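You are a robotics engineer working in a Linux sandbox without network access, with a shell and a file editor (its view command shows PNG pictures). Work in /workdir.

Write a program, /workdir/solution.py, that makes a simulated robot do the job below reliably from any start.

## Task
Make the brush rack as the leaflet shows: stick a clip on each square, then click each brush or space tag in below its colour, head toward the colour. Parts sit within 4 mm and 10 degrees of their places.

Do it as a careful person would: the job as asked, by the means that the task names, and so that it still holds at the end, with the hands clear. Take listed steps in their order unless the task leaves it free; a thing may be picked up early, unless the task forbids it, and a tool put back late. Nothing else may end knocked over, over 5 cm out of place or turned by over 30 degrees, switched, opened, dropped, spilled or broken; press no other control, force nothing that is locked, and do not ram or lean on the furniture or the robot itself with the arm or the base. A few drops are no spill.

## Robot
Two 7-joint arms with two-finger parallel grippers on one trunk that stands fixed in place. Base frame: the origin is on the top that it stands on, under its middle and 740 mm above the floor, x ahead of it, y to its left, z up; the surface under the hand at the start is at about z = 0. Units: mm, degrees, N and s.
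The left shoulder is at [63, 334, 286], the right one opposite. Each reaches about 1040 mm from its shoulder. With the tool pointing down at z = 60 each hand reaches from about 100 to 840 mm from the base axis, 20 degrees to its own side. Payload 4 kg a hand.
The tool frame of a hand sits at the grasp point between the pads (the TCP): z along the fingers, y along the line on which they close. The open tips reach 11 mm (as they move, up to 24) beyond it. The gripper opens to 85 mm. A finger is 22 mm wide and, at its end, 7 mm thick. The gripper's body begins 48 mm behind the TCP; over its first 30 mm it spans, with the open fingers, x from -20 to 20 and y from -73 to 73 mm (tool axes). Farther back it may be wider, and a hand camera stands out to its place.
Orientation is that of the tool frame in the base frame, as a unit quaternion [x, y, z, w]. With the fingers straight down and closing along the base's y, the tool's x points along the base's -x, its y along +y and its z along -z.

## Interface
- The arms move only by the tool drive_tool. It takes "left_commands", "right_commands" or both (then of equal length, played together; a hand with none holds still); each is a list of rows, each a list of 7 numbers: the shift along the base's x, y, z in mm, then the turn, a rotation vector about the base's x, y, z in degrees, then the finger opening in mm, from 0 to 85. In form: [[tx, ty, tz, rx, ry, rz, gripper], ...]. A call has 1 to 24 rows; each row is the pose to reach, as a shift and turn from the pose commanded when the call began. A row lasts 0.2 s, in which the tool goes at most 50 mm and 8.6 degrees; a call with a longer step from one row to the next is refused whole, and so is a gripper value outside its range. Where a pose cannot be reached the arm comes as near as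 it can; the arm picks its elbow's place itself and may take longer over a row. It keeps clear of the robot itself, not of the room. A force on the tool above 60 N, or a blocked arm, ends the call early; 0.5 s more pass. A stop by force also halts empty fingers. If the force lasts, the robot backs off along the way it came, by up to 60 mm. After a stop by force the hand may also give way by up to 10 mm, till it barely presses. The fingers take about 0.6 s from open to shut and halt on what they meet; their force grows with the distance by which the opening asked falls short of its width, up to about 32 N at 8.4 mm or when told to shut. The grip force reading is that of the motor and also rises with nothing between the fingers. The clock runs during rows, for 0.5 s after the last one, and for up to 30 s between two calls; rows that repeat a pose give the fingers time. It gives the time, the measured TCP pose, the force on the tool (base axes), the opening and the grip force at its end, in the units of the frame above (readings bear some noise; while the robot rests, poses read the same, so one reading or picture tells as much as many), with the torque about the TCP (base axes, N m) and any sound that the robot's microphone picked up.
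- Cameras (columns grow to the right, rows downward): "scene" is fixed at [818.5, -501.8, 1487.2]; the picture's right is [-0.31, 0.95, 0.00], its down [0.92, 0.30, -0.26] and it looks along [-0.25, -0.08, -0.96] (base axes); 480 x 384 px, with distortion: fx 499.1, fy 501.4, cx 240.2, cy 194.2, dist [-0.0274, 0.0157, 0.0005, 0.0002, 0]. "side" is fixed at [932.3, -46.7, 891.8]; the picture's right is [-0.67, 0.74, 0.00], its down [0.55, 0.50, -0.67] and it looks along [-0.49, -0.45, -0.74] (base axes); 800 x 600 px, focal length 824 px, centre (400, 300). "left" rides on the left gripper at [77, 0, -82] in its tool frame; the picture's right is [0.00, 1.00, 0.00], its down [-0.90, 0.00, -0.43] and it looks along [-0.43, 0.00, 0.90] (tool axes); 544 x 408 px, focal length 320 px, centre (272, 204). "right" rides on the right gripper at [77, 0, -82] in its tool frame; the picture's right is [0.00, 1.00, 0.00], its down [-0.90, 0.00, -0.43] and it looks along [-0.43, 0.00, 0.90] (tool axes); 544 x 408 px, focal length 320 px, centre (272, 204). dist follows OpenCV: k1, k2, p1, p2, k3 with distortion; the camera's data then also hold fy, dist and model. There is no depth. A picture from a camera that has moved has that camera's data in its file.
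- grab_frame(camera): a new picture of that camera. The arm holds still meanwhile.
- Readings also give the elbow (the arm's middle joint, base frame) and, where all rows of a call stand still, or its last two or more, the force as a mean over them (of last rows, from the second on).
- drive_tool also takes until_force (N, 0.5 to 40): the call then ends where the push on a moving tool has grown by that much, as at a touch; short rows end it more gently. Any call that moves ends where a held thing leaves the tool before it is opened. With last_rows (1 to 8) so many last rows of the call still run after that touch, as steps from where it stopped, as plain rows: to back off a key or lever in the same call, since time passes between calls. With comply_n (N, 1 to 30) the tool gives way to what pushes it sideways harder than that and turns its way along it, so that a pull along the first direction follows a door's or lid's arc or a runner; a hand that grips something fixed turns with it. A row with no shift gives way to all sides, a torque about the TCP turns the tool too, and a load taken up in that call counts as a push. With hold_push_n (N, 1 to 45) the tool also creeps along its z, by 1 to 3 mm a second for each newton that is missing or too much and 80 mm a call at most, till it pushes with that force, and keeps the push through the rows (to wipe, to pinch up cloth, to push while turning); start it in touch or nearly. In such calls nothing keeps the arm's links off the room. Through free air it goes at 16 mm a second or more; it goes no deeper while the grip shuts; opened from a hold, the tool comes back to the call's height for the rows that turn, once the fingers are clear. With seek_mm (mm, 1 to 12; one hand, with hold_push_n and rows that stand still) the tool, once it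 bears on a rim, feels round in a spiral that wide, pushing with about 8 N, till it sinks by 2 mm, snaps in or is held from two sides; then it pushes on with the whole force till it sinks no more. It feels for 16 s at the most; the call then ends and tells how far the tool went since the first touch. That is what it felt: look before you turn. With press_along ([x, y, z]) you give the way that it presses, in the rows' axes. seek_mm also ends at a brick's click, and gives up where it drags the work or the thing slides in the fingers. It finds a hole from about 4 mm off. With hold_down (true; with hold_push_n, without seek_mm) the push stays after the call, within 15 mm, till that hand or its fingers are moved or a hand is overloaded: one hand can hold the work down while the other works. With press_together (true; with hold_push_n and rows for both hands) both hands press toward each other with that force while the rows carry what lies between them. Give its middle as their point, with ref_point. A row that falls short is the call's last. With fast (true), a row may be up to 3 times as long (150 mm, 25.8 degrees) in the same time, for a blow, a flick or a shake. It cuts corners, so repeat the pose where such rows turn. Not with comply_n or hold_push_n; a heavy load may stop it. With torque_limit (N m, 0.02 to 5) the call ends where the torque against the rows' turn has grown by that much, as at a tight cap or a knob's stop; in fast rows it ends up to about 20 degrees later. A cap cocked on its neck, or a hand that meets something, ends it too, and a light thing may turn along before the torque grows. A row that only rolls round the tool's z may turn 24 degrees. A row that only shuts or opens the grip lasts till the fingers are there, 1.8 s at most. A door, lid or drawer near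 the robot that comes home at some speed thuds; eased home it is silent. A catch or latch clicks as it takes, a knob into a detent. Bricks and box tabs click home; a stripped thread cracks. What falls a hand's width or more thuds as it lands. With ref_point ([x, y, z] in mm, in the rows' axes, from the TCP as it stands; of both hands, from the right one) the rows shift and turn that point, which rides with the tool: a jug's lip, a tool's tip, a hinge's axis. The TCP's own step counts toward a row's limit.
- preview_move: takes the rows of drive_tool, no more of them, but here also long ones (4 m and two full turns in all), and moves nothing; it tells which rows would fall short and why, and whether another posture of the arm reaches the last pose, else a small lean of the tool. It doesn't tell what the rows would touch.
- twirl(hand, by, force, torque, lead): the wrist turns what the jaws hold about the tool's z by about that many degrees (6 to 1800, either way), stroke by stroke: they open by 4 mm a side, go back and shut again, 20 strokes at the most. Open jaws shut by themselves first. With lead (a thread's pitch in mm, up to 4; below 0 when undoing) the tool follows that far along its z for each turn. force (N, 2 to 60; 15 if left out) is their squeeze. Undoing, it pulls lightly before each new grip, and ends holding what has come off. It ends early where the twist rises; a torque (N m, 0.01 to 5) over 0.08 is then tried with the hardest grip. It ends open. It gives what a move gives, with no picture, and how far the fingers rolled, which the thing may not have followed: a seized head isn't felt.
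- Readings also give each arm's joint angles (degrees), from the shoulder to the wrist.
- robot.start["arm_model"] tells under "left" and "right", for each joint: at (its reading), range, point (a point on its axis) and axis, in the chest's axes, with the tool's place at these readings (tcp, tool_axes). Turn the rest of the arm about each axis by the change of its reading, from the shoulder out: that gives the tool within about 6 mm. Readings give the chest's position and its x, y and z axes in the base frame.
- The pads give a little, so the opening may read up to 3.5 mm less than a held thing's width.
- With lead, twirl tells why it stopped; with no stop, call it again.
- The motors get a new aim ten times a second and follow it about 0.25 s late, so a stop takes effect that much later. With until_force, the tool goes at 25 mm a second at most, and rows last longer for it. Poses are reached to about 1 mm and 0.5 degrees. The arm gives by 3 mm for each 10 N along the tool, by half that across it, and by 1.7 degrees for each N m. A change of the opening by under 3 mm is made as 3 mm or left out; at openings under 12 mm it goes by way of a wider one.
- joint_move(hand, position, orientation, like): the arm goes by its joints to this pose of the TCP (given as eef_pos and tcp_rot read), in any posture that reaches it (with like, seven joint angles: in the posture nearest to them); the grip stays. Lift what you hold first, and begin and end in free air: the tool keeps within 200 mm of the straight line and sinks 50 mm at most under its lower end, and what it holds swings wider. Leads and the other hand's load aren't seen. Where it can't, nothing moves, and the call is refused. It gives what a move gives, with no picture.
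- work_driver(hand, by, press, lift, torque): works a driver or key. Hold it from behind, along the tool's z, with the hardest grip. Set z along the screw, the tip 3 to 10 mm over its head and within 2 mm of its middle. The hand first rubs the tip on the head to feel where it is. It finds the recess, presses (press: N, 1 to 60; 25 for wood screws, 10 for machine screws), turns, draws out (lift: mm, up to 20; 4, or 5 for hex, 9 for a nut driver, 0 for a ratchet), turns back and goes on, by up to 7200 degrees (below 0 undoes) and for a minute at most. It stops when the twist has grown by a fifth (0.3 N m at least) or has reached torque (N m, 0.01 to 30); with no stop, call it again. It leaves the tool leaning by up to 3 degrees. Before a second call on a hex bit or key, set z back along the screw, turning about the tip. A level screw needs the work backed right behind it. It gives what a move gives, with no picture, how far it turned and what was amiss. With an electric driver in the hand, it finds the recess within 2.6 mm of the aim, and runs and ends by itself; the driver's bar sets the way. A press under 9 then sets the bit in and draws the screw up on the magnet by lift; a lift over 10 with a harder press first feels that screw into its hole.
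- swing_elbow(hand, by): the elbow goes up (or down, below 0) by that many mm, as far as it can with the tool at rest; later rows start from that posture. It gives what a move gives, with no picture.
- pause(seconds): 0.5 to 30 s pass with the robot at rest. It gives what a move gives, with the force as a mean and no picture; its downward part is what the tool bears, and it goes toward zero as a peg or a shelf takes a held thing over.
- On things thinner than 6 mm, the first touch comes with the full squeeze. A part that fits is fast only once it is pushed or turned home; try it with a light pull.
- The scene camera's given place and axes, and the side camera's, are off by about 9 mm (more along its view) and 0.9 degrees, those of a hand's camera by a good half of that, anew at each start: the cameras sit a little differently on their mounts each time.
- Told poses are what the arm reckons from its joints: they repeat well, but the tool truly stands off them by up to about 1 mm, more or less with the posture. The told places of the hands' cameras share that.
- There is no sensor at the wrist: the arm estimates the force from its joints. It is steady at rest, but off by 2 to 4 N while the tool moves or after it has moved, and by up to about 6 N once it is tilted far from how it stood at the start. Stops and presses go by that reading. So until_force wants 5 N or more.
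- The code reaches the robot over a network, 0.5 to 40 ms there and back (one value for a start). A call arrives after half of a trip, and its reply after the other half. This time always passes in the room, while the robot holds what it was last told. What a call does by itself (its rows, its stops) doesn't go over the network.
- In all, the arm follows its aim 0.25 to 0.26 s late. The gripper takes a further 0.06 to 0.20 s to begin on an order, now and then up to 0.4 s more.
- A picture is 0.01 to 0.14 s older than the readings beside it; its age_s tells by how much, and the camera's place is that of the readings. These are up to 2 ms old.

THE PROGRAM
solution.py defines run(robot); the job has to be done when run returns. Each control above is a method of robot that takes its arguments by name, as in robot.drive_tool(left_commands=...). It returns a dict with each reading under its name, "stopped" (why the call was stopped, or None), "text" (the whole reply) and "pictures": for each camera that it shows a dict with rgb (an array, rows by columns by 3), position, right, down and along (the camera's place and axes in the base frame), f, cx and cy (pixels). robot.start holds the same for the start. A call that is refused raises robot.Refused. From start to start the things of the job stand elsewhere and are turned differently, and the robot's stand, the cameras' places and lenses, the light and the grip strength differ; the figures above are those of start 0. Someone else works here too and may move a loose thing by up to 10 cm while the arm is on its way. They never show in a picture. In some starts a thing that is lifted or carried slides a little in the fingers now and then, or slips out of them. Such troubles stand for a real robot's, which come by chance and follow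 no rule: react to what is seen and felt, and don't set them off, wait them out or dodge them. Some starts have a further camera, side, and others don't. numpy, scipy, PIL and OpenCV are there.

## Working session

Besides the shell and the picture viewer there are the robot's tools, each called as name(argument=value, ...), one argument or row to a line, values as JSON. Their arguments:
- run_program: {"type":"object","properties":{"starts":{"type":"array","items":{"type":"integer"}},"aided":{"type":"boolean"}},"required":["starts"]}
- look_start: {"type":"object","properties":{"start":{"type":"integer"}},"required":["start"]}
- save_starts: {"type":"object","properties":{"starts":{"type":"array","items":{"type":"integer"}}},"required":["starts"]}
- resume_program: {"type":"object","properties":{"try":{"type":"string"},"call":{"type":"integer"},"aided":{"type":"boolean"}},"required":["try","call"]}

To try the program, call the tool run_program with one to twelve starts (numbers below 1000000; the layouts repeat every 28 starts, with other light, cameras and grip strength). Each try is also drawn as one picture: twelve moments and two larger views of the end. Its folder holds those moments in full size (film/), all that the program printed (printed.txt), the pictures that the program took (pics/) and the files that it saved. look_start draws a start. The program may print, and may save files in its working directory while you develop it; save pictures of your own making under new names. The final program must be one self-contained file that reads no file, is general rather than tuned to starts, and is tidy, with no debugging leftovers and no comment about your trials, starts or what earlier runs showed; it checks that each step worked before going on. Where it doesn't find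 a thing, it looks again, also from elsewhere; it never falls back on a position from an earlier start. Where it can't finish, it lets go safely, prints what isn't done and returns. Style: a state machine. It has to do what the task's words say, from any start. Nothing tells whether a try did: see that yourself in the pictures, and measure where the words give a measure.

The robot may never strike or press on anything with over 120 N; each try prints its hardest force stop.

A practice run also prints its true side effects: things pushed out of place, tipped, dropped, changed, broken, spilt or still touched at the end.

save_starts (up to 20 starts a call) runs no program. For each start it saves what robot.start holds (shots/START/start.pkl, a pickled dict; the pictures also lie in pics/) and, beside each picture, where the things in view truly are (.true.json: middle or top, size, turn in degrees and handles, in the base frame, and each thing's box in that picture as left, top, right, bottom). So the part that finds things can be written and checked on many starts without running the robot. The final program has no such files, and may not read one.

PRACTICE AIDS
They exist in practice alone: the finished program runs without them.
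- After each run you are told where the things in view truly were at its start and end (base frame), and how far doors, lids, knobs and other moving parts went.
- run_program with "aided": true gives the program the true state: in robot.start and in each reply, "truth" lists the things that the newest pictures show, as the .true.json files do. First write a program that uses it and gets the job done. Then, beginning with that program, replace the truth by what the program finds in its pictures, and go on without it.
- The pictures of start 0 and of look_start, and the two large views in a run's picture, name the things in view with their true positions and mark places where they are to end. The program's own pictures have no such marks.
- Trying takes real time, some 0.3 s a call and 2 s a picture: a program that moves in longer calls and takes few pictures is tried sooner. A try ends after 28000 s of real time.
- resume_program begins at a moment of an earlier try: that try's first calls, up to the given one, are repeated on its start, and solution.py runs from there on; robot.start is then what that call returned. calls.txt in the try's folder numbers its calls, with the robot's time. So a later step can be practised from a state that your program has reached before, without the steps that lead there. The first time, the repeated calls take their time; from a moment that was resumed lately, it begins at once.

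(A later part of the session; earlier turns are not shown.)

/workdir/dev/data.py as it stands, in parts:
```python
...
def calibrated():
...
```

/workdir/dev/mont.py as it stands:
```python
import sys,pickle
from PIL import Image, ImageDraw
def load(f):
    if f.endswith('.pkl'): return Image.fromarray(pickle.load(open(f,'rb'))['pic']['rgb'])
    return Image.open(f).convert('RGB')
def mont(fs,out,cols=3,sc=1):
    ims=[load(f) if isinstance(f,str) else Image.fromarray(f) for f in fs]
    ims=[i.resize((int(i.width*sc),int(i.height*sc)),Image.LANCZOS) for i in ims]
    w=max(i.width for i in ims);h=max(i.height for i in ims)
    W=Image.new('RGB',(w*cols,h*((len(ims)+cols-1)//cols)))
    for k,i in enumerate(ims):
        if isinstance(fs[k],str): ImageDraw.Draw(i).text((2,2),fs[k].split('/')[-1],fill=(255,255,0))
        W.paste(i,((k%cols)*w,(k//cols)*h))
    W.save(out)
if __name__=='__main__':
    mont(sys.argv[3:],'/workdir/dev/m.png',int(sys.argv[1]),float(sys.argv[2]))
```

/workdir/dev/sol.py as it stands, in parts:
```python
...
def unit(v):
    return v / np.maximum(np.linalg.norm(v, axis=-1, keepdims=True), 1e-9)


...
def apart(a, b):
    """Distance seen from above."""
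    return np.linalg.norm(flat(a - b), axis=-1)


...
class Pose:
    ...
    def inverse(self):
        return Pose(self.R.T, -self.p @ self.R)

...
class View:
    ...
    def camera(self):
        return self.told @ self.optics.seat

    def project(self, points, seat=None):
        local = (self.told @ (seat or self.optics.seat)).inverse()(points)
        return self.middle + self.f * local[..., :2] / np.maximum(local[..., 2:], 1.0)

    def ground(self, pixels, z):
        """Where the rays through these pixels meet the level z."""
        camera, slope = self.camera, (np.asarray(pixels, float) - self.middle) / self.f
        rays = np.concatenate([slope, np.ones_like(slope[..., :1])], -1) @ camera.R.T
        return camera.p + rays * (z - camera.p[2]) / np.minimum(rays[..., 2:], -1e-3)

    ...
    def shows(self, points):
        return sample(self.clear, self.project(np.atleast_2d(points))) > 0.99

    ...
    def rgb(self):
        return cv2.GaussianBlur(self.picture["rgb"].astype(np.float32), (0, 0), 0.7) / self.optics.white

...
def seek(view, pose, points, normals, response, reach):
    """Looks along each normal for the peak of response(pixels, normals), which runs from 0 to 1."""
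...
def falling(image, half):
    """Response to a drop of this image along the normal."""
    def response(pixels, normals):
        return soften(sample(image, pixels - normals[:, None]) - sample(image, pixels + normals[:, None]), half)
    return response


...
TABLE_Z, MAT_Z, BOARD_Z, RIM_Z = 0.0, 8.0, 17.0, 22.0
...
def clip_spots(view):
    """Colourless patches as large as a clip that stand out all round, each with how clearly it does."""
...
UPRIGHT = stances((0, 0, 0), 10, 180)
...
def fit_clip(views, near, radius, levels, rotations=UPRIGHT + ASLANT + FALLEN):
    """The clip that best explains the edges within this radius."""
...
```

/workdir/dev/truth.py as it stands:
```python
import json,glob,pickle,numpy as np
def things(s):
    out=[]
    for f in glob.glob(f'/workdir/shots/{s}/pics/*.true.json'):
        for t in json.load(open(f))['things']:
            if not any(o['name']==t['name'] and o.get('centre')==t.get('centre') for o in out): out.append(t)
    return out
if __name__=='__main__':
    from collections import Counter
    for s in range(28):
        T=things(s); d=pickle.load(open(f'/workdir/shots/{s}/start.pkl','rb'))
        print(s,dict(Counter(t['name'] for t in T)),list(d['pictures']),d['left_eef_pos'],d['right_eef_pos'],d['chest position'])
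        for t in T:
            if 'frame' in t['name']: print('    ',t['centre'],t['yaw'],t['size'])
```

```bash
cd /workdir/dev; python - <<'E'
from truth import *
np.set_printoptions(precision=0,suppress=True,linewidth=200)
A=np.array([60,-330.])
for s in range(28):
    out=[]
    st=pickle.load(open(f'/workdir/shots/{s}/start.pkl','rb'))
    for t in things(s):
        if 'centre' not in t: continue
        if 'frame' in t['name']: f=t; continue
        d=np.array(t['centre'][:2])-A; r=np.linalg.norm(d); az=np.degrees(np.arctan2(d[1],d[0]))
        rel=(t['yaw']+90-az+180)%360-180
        if r>715 or r<250 or (t['tilt']>8 and 'clip' not in t['name']): out.append('%s r%d a%d t%d z%d'%(t['name'].split()[-1],r,rel,t['tilt'],t['foot_top_z'][0]))
    print(s,f['centre'][:2],f['yaw'],np.array(st['left_eef_pos']),np.array(st['right_eef_pos']),' | '.join(out))
E
```

```text
0 [332.0, -650.0] 90.0 [579. -32. 266.] [ 206. -781.  251.] clip r749 a-88 t0 z8 | clip r725 a-66 t0 z8 | brush r743 a-125 t1 z7 | tag r750 a-35 t0 z8 | brush r831 a-100 t5 z-1 | brush r207 a157 t7 z3
1 [332.0, -650.0] 90.0 [372. -57. 337.] [ 423. -534.  266.] clip r756 a-2 t17 z0 | clip r723 a-24 t18 z0 | brush r236 a167 t0 z8 | tag r784 a-154 t0 z8 | brush r808 a-130 t13 z-4 | brush r245 a-175 t0 z8
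2 [332.0, -650.0] 90.0 [376. -20. 255.] [ 169. -663.  306.] clip r806 a26 t0 z8 | brush r206 a-34 t0 z8 | brush r803 a52 t5 z-1 | tag r766 a114 t0 z8 | brush r245 a-175 t0 z8
3 [327.0, -663.0] 89.0 [376. -15. 338.] [ 207. -782.  263.] clip r810 a-152 t20 z0 | brush r220 a-38 t0 z8 | brush r810 a-116 t0 z8 | brush r773 a47 t0 z8 | brush r246 a-173 t0 z8
4 [432.0, -550.0] 90.0 [543.  -4. 282.] [ 474. -584.  246.] clip r781 a116 t0 z8 | clip r722 a-107 t0 z8 | tag r778 a37 t0 z8 | brush r768 a178 t5 z-2
5 [332.0, -650.0] 90.0 [372. -49. 337.] [ 453. -488.  257.] clip r779 a-36 t0 z8 | clip r728 a-25 t0 z8 | brush r222 a167 t0 z8 | brush r158 a-175 t5 z-1 | brush r848 a126 t1 z5
6 [332.0, -650.0] 90.0 [543. -24. 325.] [ 424. -622.  274.] clip r761 a165 t0 z8 | clip r728 a93 t19 z0 | brush r774 a-109 t0 z0 | brush r212 a-167 t0 z8 | tag r813 a-113 t0 z8 | brush r245 a-175 t0 z8
7 [326.0, -643.0] 90.0 [373. -51. 271.] [  68. -805.  298.] clip r799 a51 t21 z0 | clip r718 a-47 t0 z8 | clip r721 a-110 t0 z8 | brush r833 a150 t5 z-2 | tag r789 a161 t0 z8 | brush r748 a-57 t13 z0 | brush r238 a-177 t0 z8
8 [432.0, -550.0] 90.0 [375. -28. 271.] [ 437. -612.  294.] clip r723 a31 t0 z8 | brush r811 a-122 t0 z8 | tag r756 a-125 t0 z8
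9 [332.0, -600.0] 90.0 [374. -44. 255.] [ 453. -530.  304.] clip r734 a3 t0 z8 | tag r777 a57 t0 z8 | brush r731 a24 t7 z-2 | brush r248 a172 t0 z8
10 [330.0, -655.0] 90.0 [452. -85. 285.] [ 170. -662.  353.] clip r725 a147 t0 z8 | clip r848 a129 t0 z8 | tag r779 a-161 t0 z8 | brush r735 a-106 t0 z8
11 [332.0, -650.0] 90.0 [453. -76. 355.] [ 410. -524.  339.] clip r755 a174 t0 z8 | brush r822 a29 t0 z8 | brush r791 a-165 t5 z-2 | brush r245 a-175 t0 z8
12 [332.0, -650.0] 90.0 [535. -95. 252.] [ 209. -782.  289.] brush r187 a179 t7 z2 | brush r753 a-35 t0 z8 | tag r753 a85 t0 z8 | brush r721 a154 t5 z-2 | brush r232 a-176 t0 z8
13 [332.0, -650.0] 90.0 [450. -90. 262.] [ 168. -663.  320.] clip r833 a5 t0 z8 | clip r831 a-150 t0 z8 | clip r218 a149 t0 z8 | tag r774 a-87 t0 z8 | brush r795 a-78 t5 z-1 | brush r134 a-88 t0 z0
14 [333.0, -670.0] 91.0 [375. -31. 273.] [ 168. -663.  328.] clip r811 a174 t0 z8 | tag r851 a-54 t0 z8 | brush r772 a-65 t6 z3
15 [328.0, -648.0] 91.0 [540. -58. 303.] [ 393. -544.  297.] tag r730 a42 t0 z8 | brush r784 a-148 t1 z7 | brush r220 a-161 t0 z8
16 [326.0, -661.0] 89.0 [372. -60. 226.] [ 166. -662.  314.] clip r717 a65 t0 z8 | brush r716 a12 t0 z7 | tag r819 a65 t0 z8 | brush r803 a31 t35 z-4 | brush r186 a17 t0 z8
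17 [336.0, -641.0] 90.0 [375. -38. 272.] [ 401. -582.  297.] brush r796 a-82 t0 z8 | brush r739 a121 t5 z-2
18 [332.0, -650.0] 90.0 [376.  -5. 277.] [ 171. -662.  320.] clip r786 a127 t0 z8 | brush r180 a-37 t0 z8 | brush r742 a160 t0 z8 | tag r785 a35 t0 z8 | brush r774 a2 t12 z-3
19 [332.0, -650.0] 90.0 [454. -74. 356.] [ 412. -630.  291.] clip r780 a-110 t0 z8 | brush r175 a-1 t0 z7 | brush r218 a21 t0 z8 | tag r776 a68 t0 z8 | brush r767 a-100 t0 z8 | brush r245 a-175 t0 z8
20 [332.0, -650.0] 90.0 [377.  -6. 260.] [ 170. -662.  349.] clip r754 a-29 t0 z8 | tag r773 a151 t0 z8 | brush r773 a-83 t29 z-4 | brush r177 a1 t0 z8
21 [330.0, -651.0] 91.0 [372. -57. 327.] [ 208. -782.  285.] tag r821 a-128 t15 z0 | brush r777 a30 t173 z-15 | brush r240 a-174 t0 z8
22 [326.0, -654.0] 90.0 [542. -40. 306.] [ 350. -492.  349.] tag r131 a-83 t28 z0 | brush r812 a154 t0 z7 | tag r799 a-49 t0 z8 | brush r753 a106 t0 z8 | brush r238 a-174 t0 z8
23 [332.0, -650.0] 90.0 [370. -72. 336.] [ 168. -663.  327.] clip r825 a179 t0 z8 | tag r739 a-75 t0 z8 | brush r766 a-106 t0 z7 | brush r245 a-175 t0 z8
24 [332.0, -700.0] 90.0 [542. -43. 307.] [ 208. -782.  305.] clip r725 a155 t0 z8 | clip r881 a46 t0 z8 | tag r734 a-60 t0 z8 | brush r801 a121 t2 z3 | brush r134 a96 t0 z0
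25 [334.0, -652.0] 90.0 [544.  -6. 315.] [ 430. -618.  304.] clip r812 a-151 t0 z8 | clip r221 a5 t0 z8 | brush r741 a-55 t0 z8 | tag r825 a138 t0 z8 | brush r738 a-3 t0 z0 | brush r248 a-175 t0 z8
26 [324.0, -688.0] 90.0 [543.  -9. 306.] [ 457. -566.  288.] tag r163 a-91 t0 z8 | brush r797 a142 t0 z8 | tag r794 a101 t0 z8 | brush r738 a-44 t0 z8 | brush r242 a-166 t0 z8
27 [332.0, -650.0] 90.0 [374. -45. 341.] [ 434. -559.  350.] brush r180 a-12 t0 z8 | brush r153 a33 t5 z-2 | tag r762 a96 t0 z8 | brush r791 a-119 t0 z8 | brush r245 a-175 t0 z8
```

View /workdir/dev/scenes0.png

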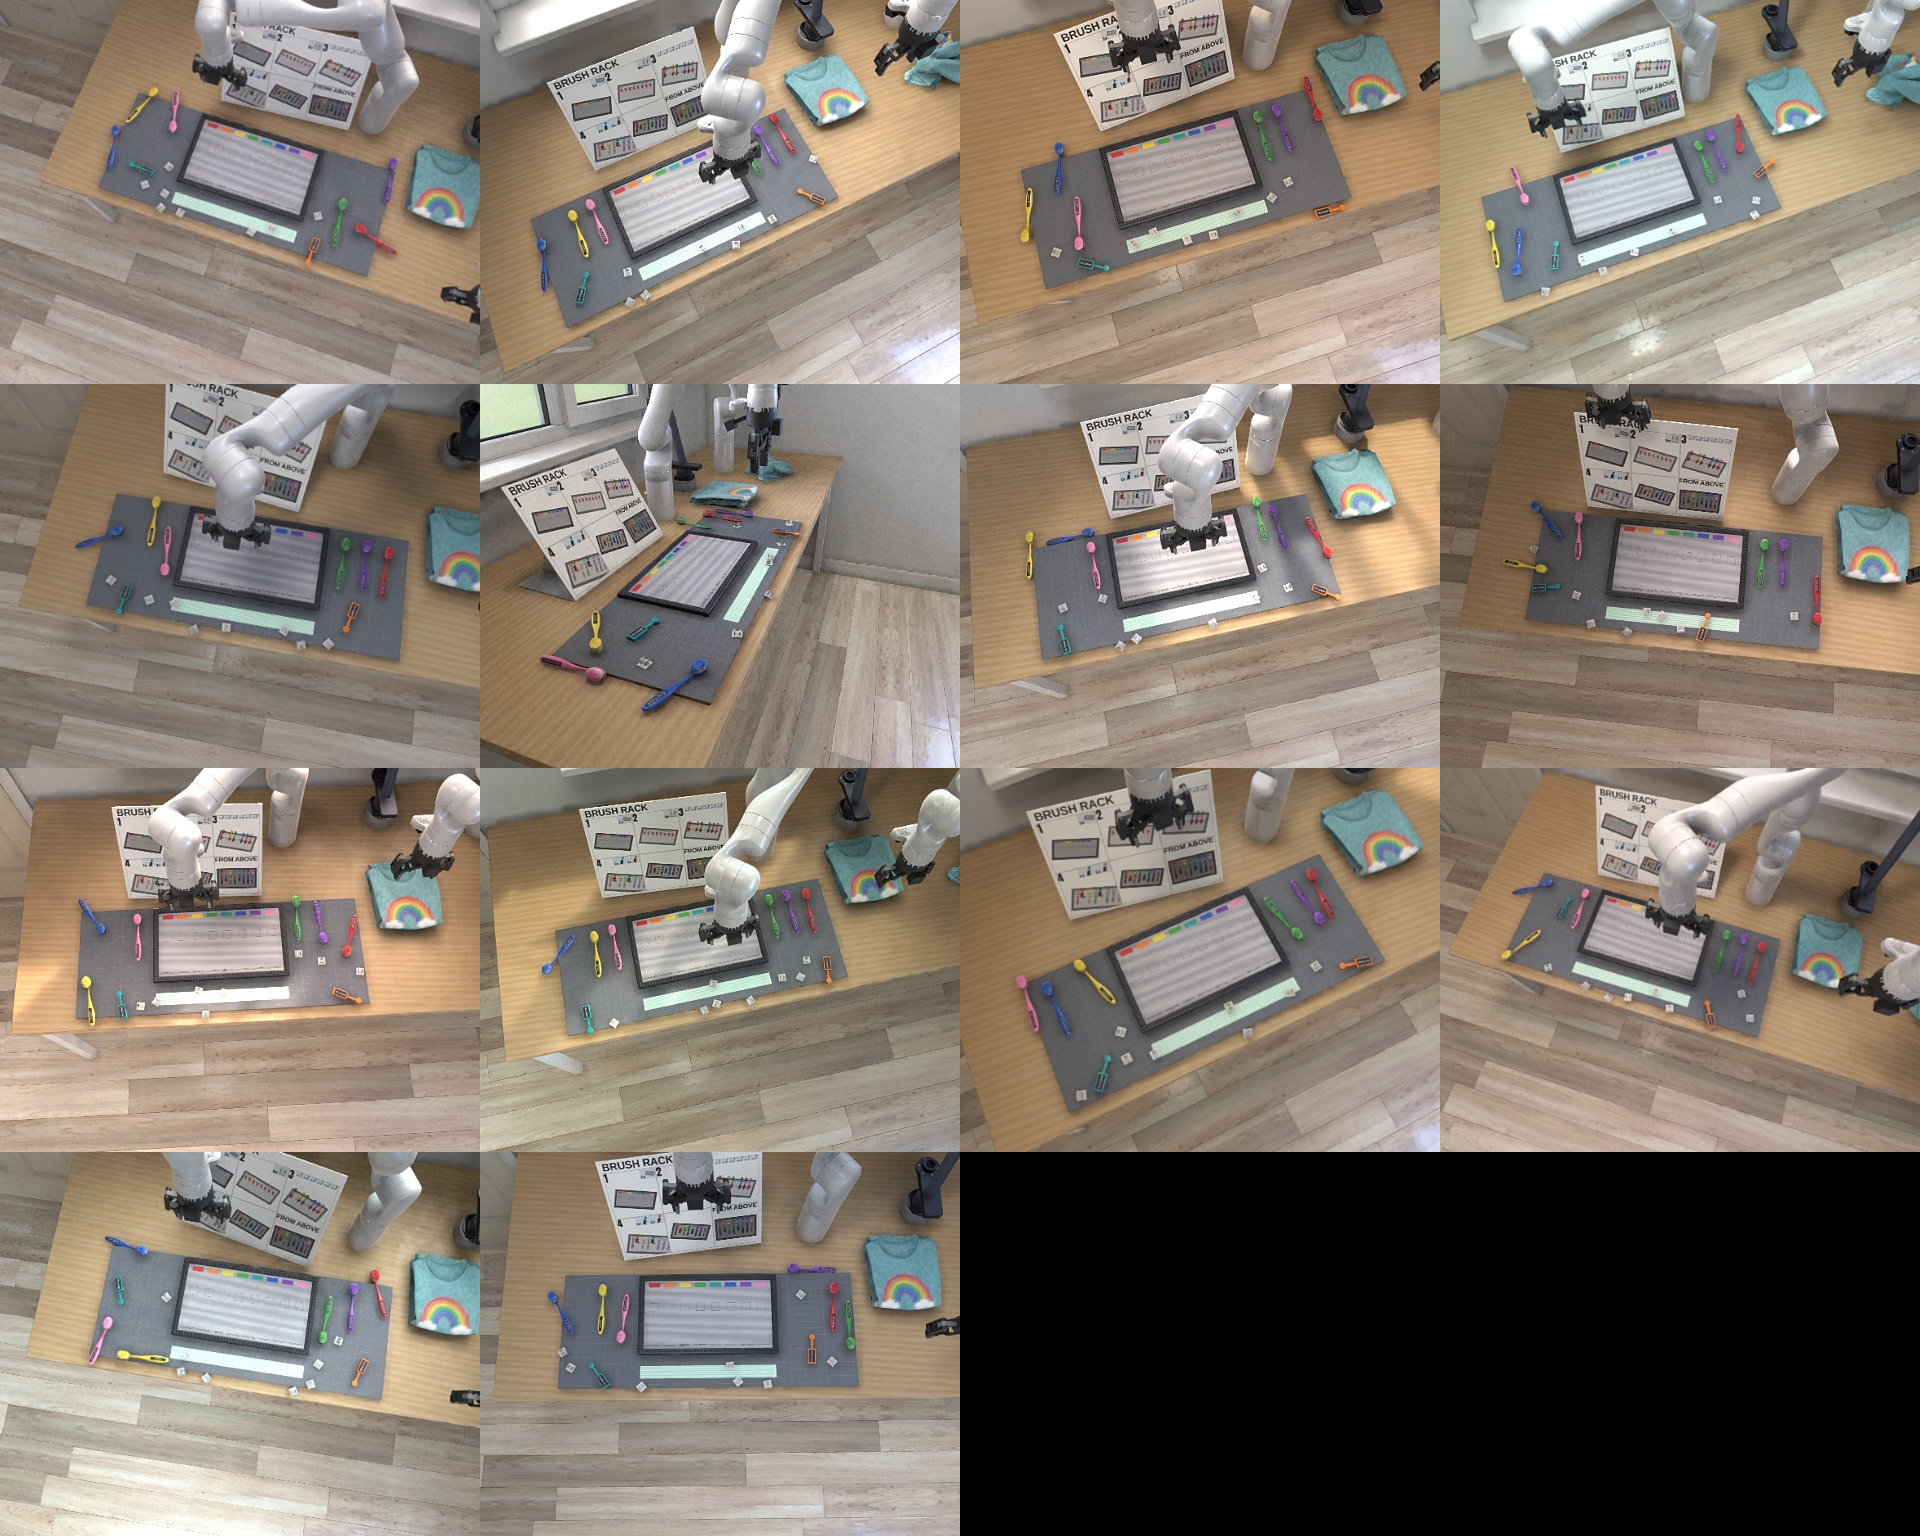

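```bash
cd /workdir/dev; cat > t_x.py <<'E'
from data import *
from sol import *
import matplotlib; matplotlib.use('Agg'); import matplotlib.pyplot as plt
E
python t_x.py 2>&1 | tail -1; cat > t_x.py <<'E'
from data import *
from sol import *
D=calibrated(); im=np.full((600,600,3),255,np.uint8)
for k in range(0,600,100): im[k]=im[:,k]=200
for s,d in D.items():
    V=[v for v in d['V'] if v.tag=='survey']
    C=[np.array(t['centre']) for t in d['T'] if 'clip' in t['name']]
    S=[(p,sc,fit_clip([v],p,5,(MAT_Z,),UPRIGHT).score) for v in V for p,sc in clip_spots(v)]
    for p,sc,e in S:
        t=min(apart(p,c) for c in C)<12
        cv2.circle(im,(int(sc*1000),int(600-e*1000)),2,(150,220,150) if t else (0,0,255),-1)
    for c in C:
        sc,e=max([(sc,e) for p,sc,e in S if apart(p,c)<12],key=sum)
        cv2.circle(im,(int(sc*1000),int(600-e*1000)),3,(0,120,0),-1)
cv2.imwrite('m.png',im)
E
python t_x.py; ls ../runs/022_start0 ../runs/022_start0/pics ../runs/017_start0 | head -60; grep -h "stop [^N]" ../runs/0[01]*/printed.txt | sed 's/.*stop //' | cut -c1-150 | sort | uniq -c | head
```

```text
ModuleNotFoundError: No module named 'matplotlib'
../runs/017_start0:
calls.txt
film
film.png
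pics
printed.txt
solution.py

../runs/022_start0:
above_-537.pkl
above_-627.pkl
above_-672.pkl
above_-762.pkl
calls.txt
film
film.png
laid_-537.pkl
laid_-627.pkl
laid_-672.pkl
laid_-762.pkl
pics
printed.txt
solution.py
tilt.pkl
tilt2.pkl

../runs/022_start0/pics:
179_scene.json
179_scene.png
194_right.json
194_right.png
199_right.json
199_right.png
211_right.json
211_right.png
215_right.json
215_right.png
228_right.json
228_right.png
232_right.json
232_right.png
254_right.json
254_right.png
258_right.json
258_right.png
330_scene.json
330_scene.png
344_scene.json
344_scene.png
345_right.json
345_right.png
350_scene.json
350_scene.png
      1 stopped in row 11 (right hand): the force on the tool changed by as much as was asked; the commanded pose now lies on the row's line, as far along as 
      2 stopped in row 12 (right hand): the force on the tool changed by as much as was asked; the commanded pose now lies on the row's line, as far along as 
      3 stopped in row 15 (right hand): the force on the tool changed by as much as was asked; the commanded pose now lies on the row's line, as far along as 
      2 stopped in row 3 (right hand): the held thing left the tool; the commanded pose is now the measured one []
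      2 stopped in row 7 (right hand): the force on the tool changed by as much as was asked; the commanded pose now lies on the row's line, as far along as t
      9 stopped in row 8 (right hand): the force on the tool changed by as much as was asked; the commanded pose now lies on the row's line, as far along as t
      4 stopped in row 9 (right hand): the force on the tool changed by as much as was asked; the commanded pose now lies on the row's line, as far along as t
```

View /workdir/dev/m.png

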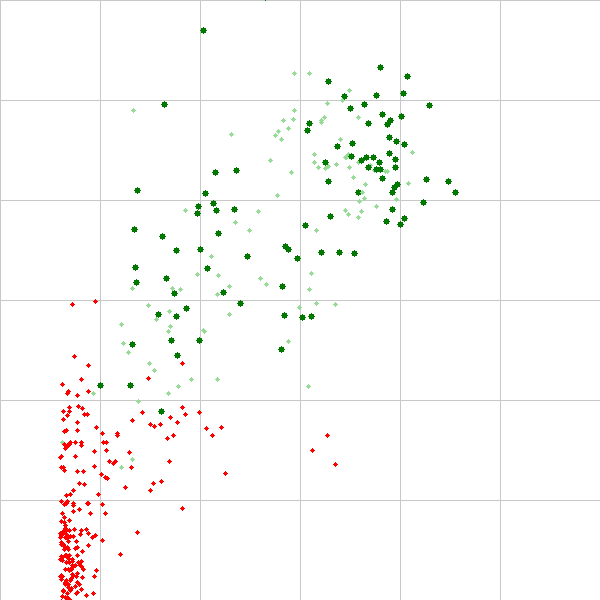

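```bash
cd /workdir/dev; grep -h "stop [^N]" ../runs/0[01]*/printed.txt | sed 's/.*stop //' | sort | uniq | head -2;  grep -h ">> \[.\+\]" ../runs/0*/printed.txt | cut -c1-400| sed 's/[0-9.]\+/N/g' | sort | uniq -c | sort -rn | head -20; python mont.py 4 0.9 ../runs/022_start0/above_*.pkl ../runs/022_start0/laid_*.pkl; head -5 ../runs/022_start0/calls.txt | cut -c1-300
```

```text
stopped in row 11 (right hand): the force on the tool changed by as much as was asked; the commanded pose now lies on the row's line, as far along as the tool got []
stopped in row 12 (right hand): the force on the tool changed by as much as was asked; the commanded pose now lies on the row's line, as far along as the tool got []
     16    >> ['heard: snap']
     12    >> ["stopped in row N (right hand): the force on the tool changed by as much as was asked; the commanded pose now lies on the row's line, as far along as the tool got"]
      5    >> ['stopped in row N (right hand): the held thing left the tool; the commanded pose is now the measured one']
      1    >> ['right hand out of reach, approached as far as the arm can: row N (row N: joint N at its end (N is at the shoulder); short by N mm and N degrees)']
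      1    >> ['heard: snap', "stopped in row N (right hand): the force on the tool changed by as much as was asked; the commanded pose now lies on the row's line, as far along as the tool got"]
1 0.8 s drive_tool
2 4.5 s drive_tool
3 6.1 s drive_tool
4 7.5 s drive_tool
5 8.6 s drive_tool
```

View /workdir/dev/m.png

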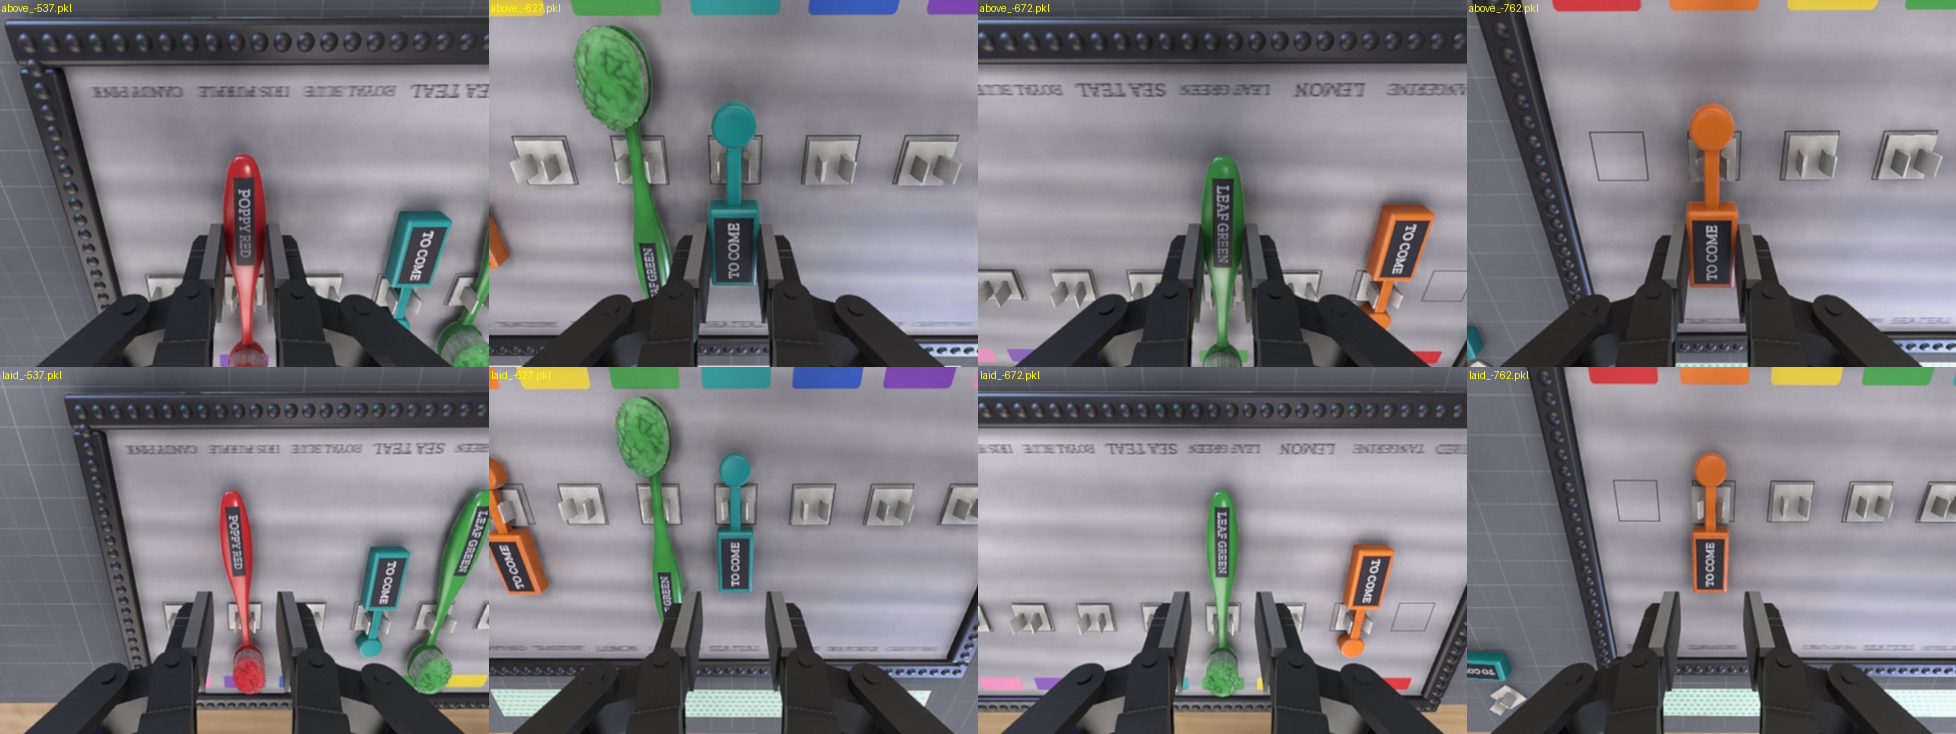

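```bash
cd /workdir/dev; cat > t_x.py <<'E'
from data import *
from sol import *
np.set_printoptions(precision=2,suppress=True,linewidth=200)
D=calibrated(); H=np.array([102,186,0.])
for n in (X,-X,Y,-Y):
    rows=[]
    for s,d in D.items():
        F=d['frame']
        for v in d['V']:
            if v.tag not in('cal',): continue
            P=(n+np.cross(Z,n)*np.linspace(-.9,.9,30)[:,None])*H
            ok=v.shows(F(P-3*n))&v.shows(F(P+3*n))
            if ok.sum()<5: continue
            P=P[ok]; N=unit(v.project(F(P+n))-v.project(F(P)))
            m=seek(v,F,P,N,falling(v.rgb.mean(-1),30),6)
            g=F.inverse()(v.ground(m.pixels,BOARD_Z))@n; c=F.inverse()(v.camera.p)
            rows.append(((c@n-abs(H@n))/c[2],np.median(g),np.std(g)))
    rows=np.array(sorted(rows))
    print(n); 
    for r in np.array_split(rows,6): print('   ',r.mean(0),r[:,1].std())
E
python t_x.py
```

```text
[1. 0. 0.]
    [ -1.15 102.12   0.31] 0.37813742543117507
    [ -1.   101.75   0.14] 0.23060945293167273
    [ -0.84 102.11   0.09] 0.4467253874377617
    [ -0.69 101.88   0.15] 0.4308785520000215
    [ -0.63 101.99   0.12] 0.2257143398830476
    [ -0.57 101.96   0.13] 0.19560473497603145
[-1. -0. -0.]
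    [ -1.1  102.15   0.18] 0.3358083311503798
    [ -0.44 102.28   0.32] 0.16363639922913056
    [ -0.25 102.26   0.47] 0.17004304231642223
    [ -0.23 102.23   0.62] 0.07605527536062287
    [ -0.12 102.23   0.38] 0.22389390000878037
    [  0.23 101.92   0.84] 0.22445052245273306
[0. 1. 0.]
    [ -0.99 186.39   0.13] 0.23913808231928566
    [ -0.96 186.09   0.08] 0.7338007349222684
    [ -0.92 186.2    0.1 ] 0.206662142694294
    [ -0.74 186.17   0.12] 0.43368973320738274
    [ -0.71 186.14   0.11] 0.029395788372437788
    [ -0.69 186.01   0.1 ] 0.1697406487442741
[-0. -1. -0.]
    [ -0.96 186.12   0.06] 0.2239458026856276
    [ -0.89 185.99   0.07] 0.2812201845674316
    [ -0.74 186.22   0.13] 0.15037299198023435
    [ -0.72 186.04   0.14] 0.3354664956732323
    [ -0.7  186.17   0.11] 0.11983761019019085
    [ -0.68 186.23   0.28] 0.17404766157077928
```

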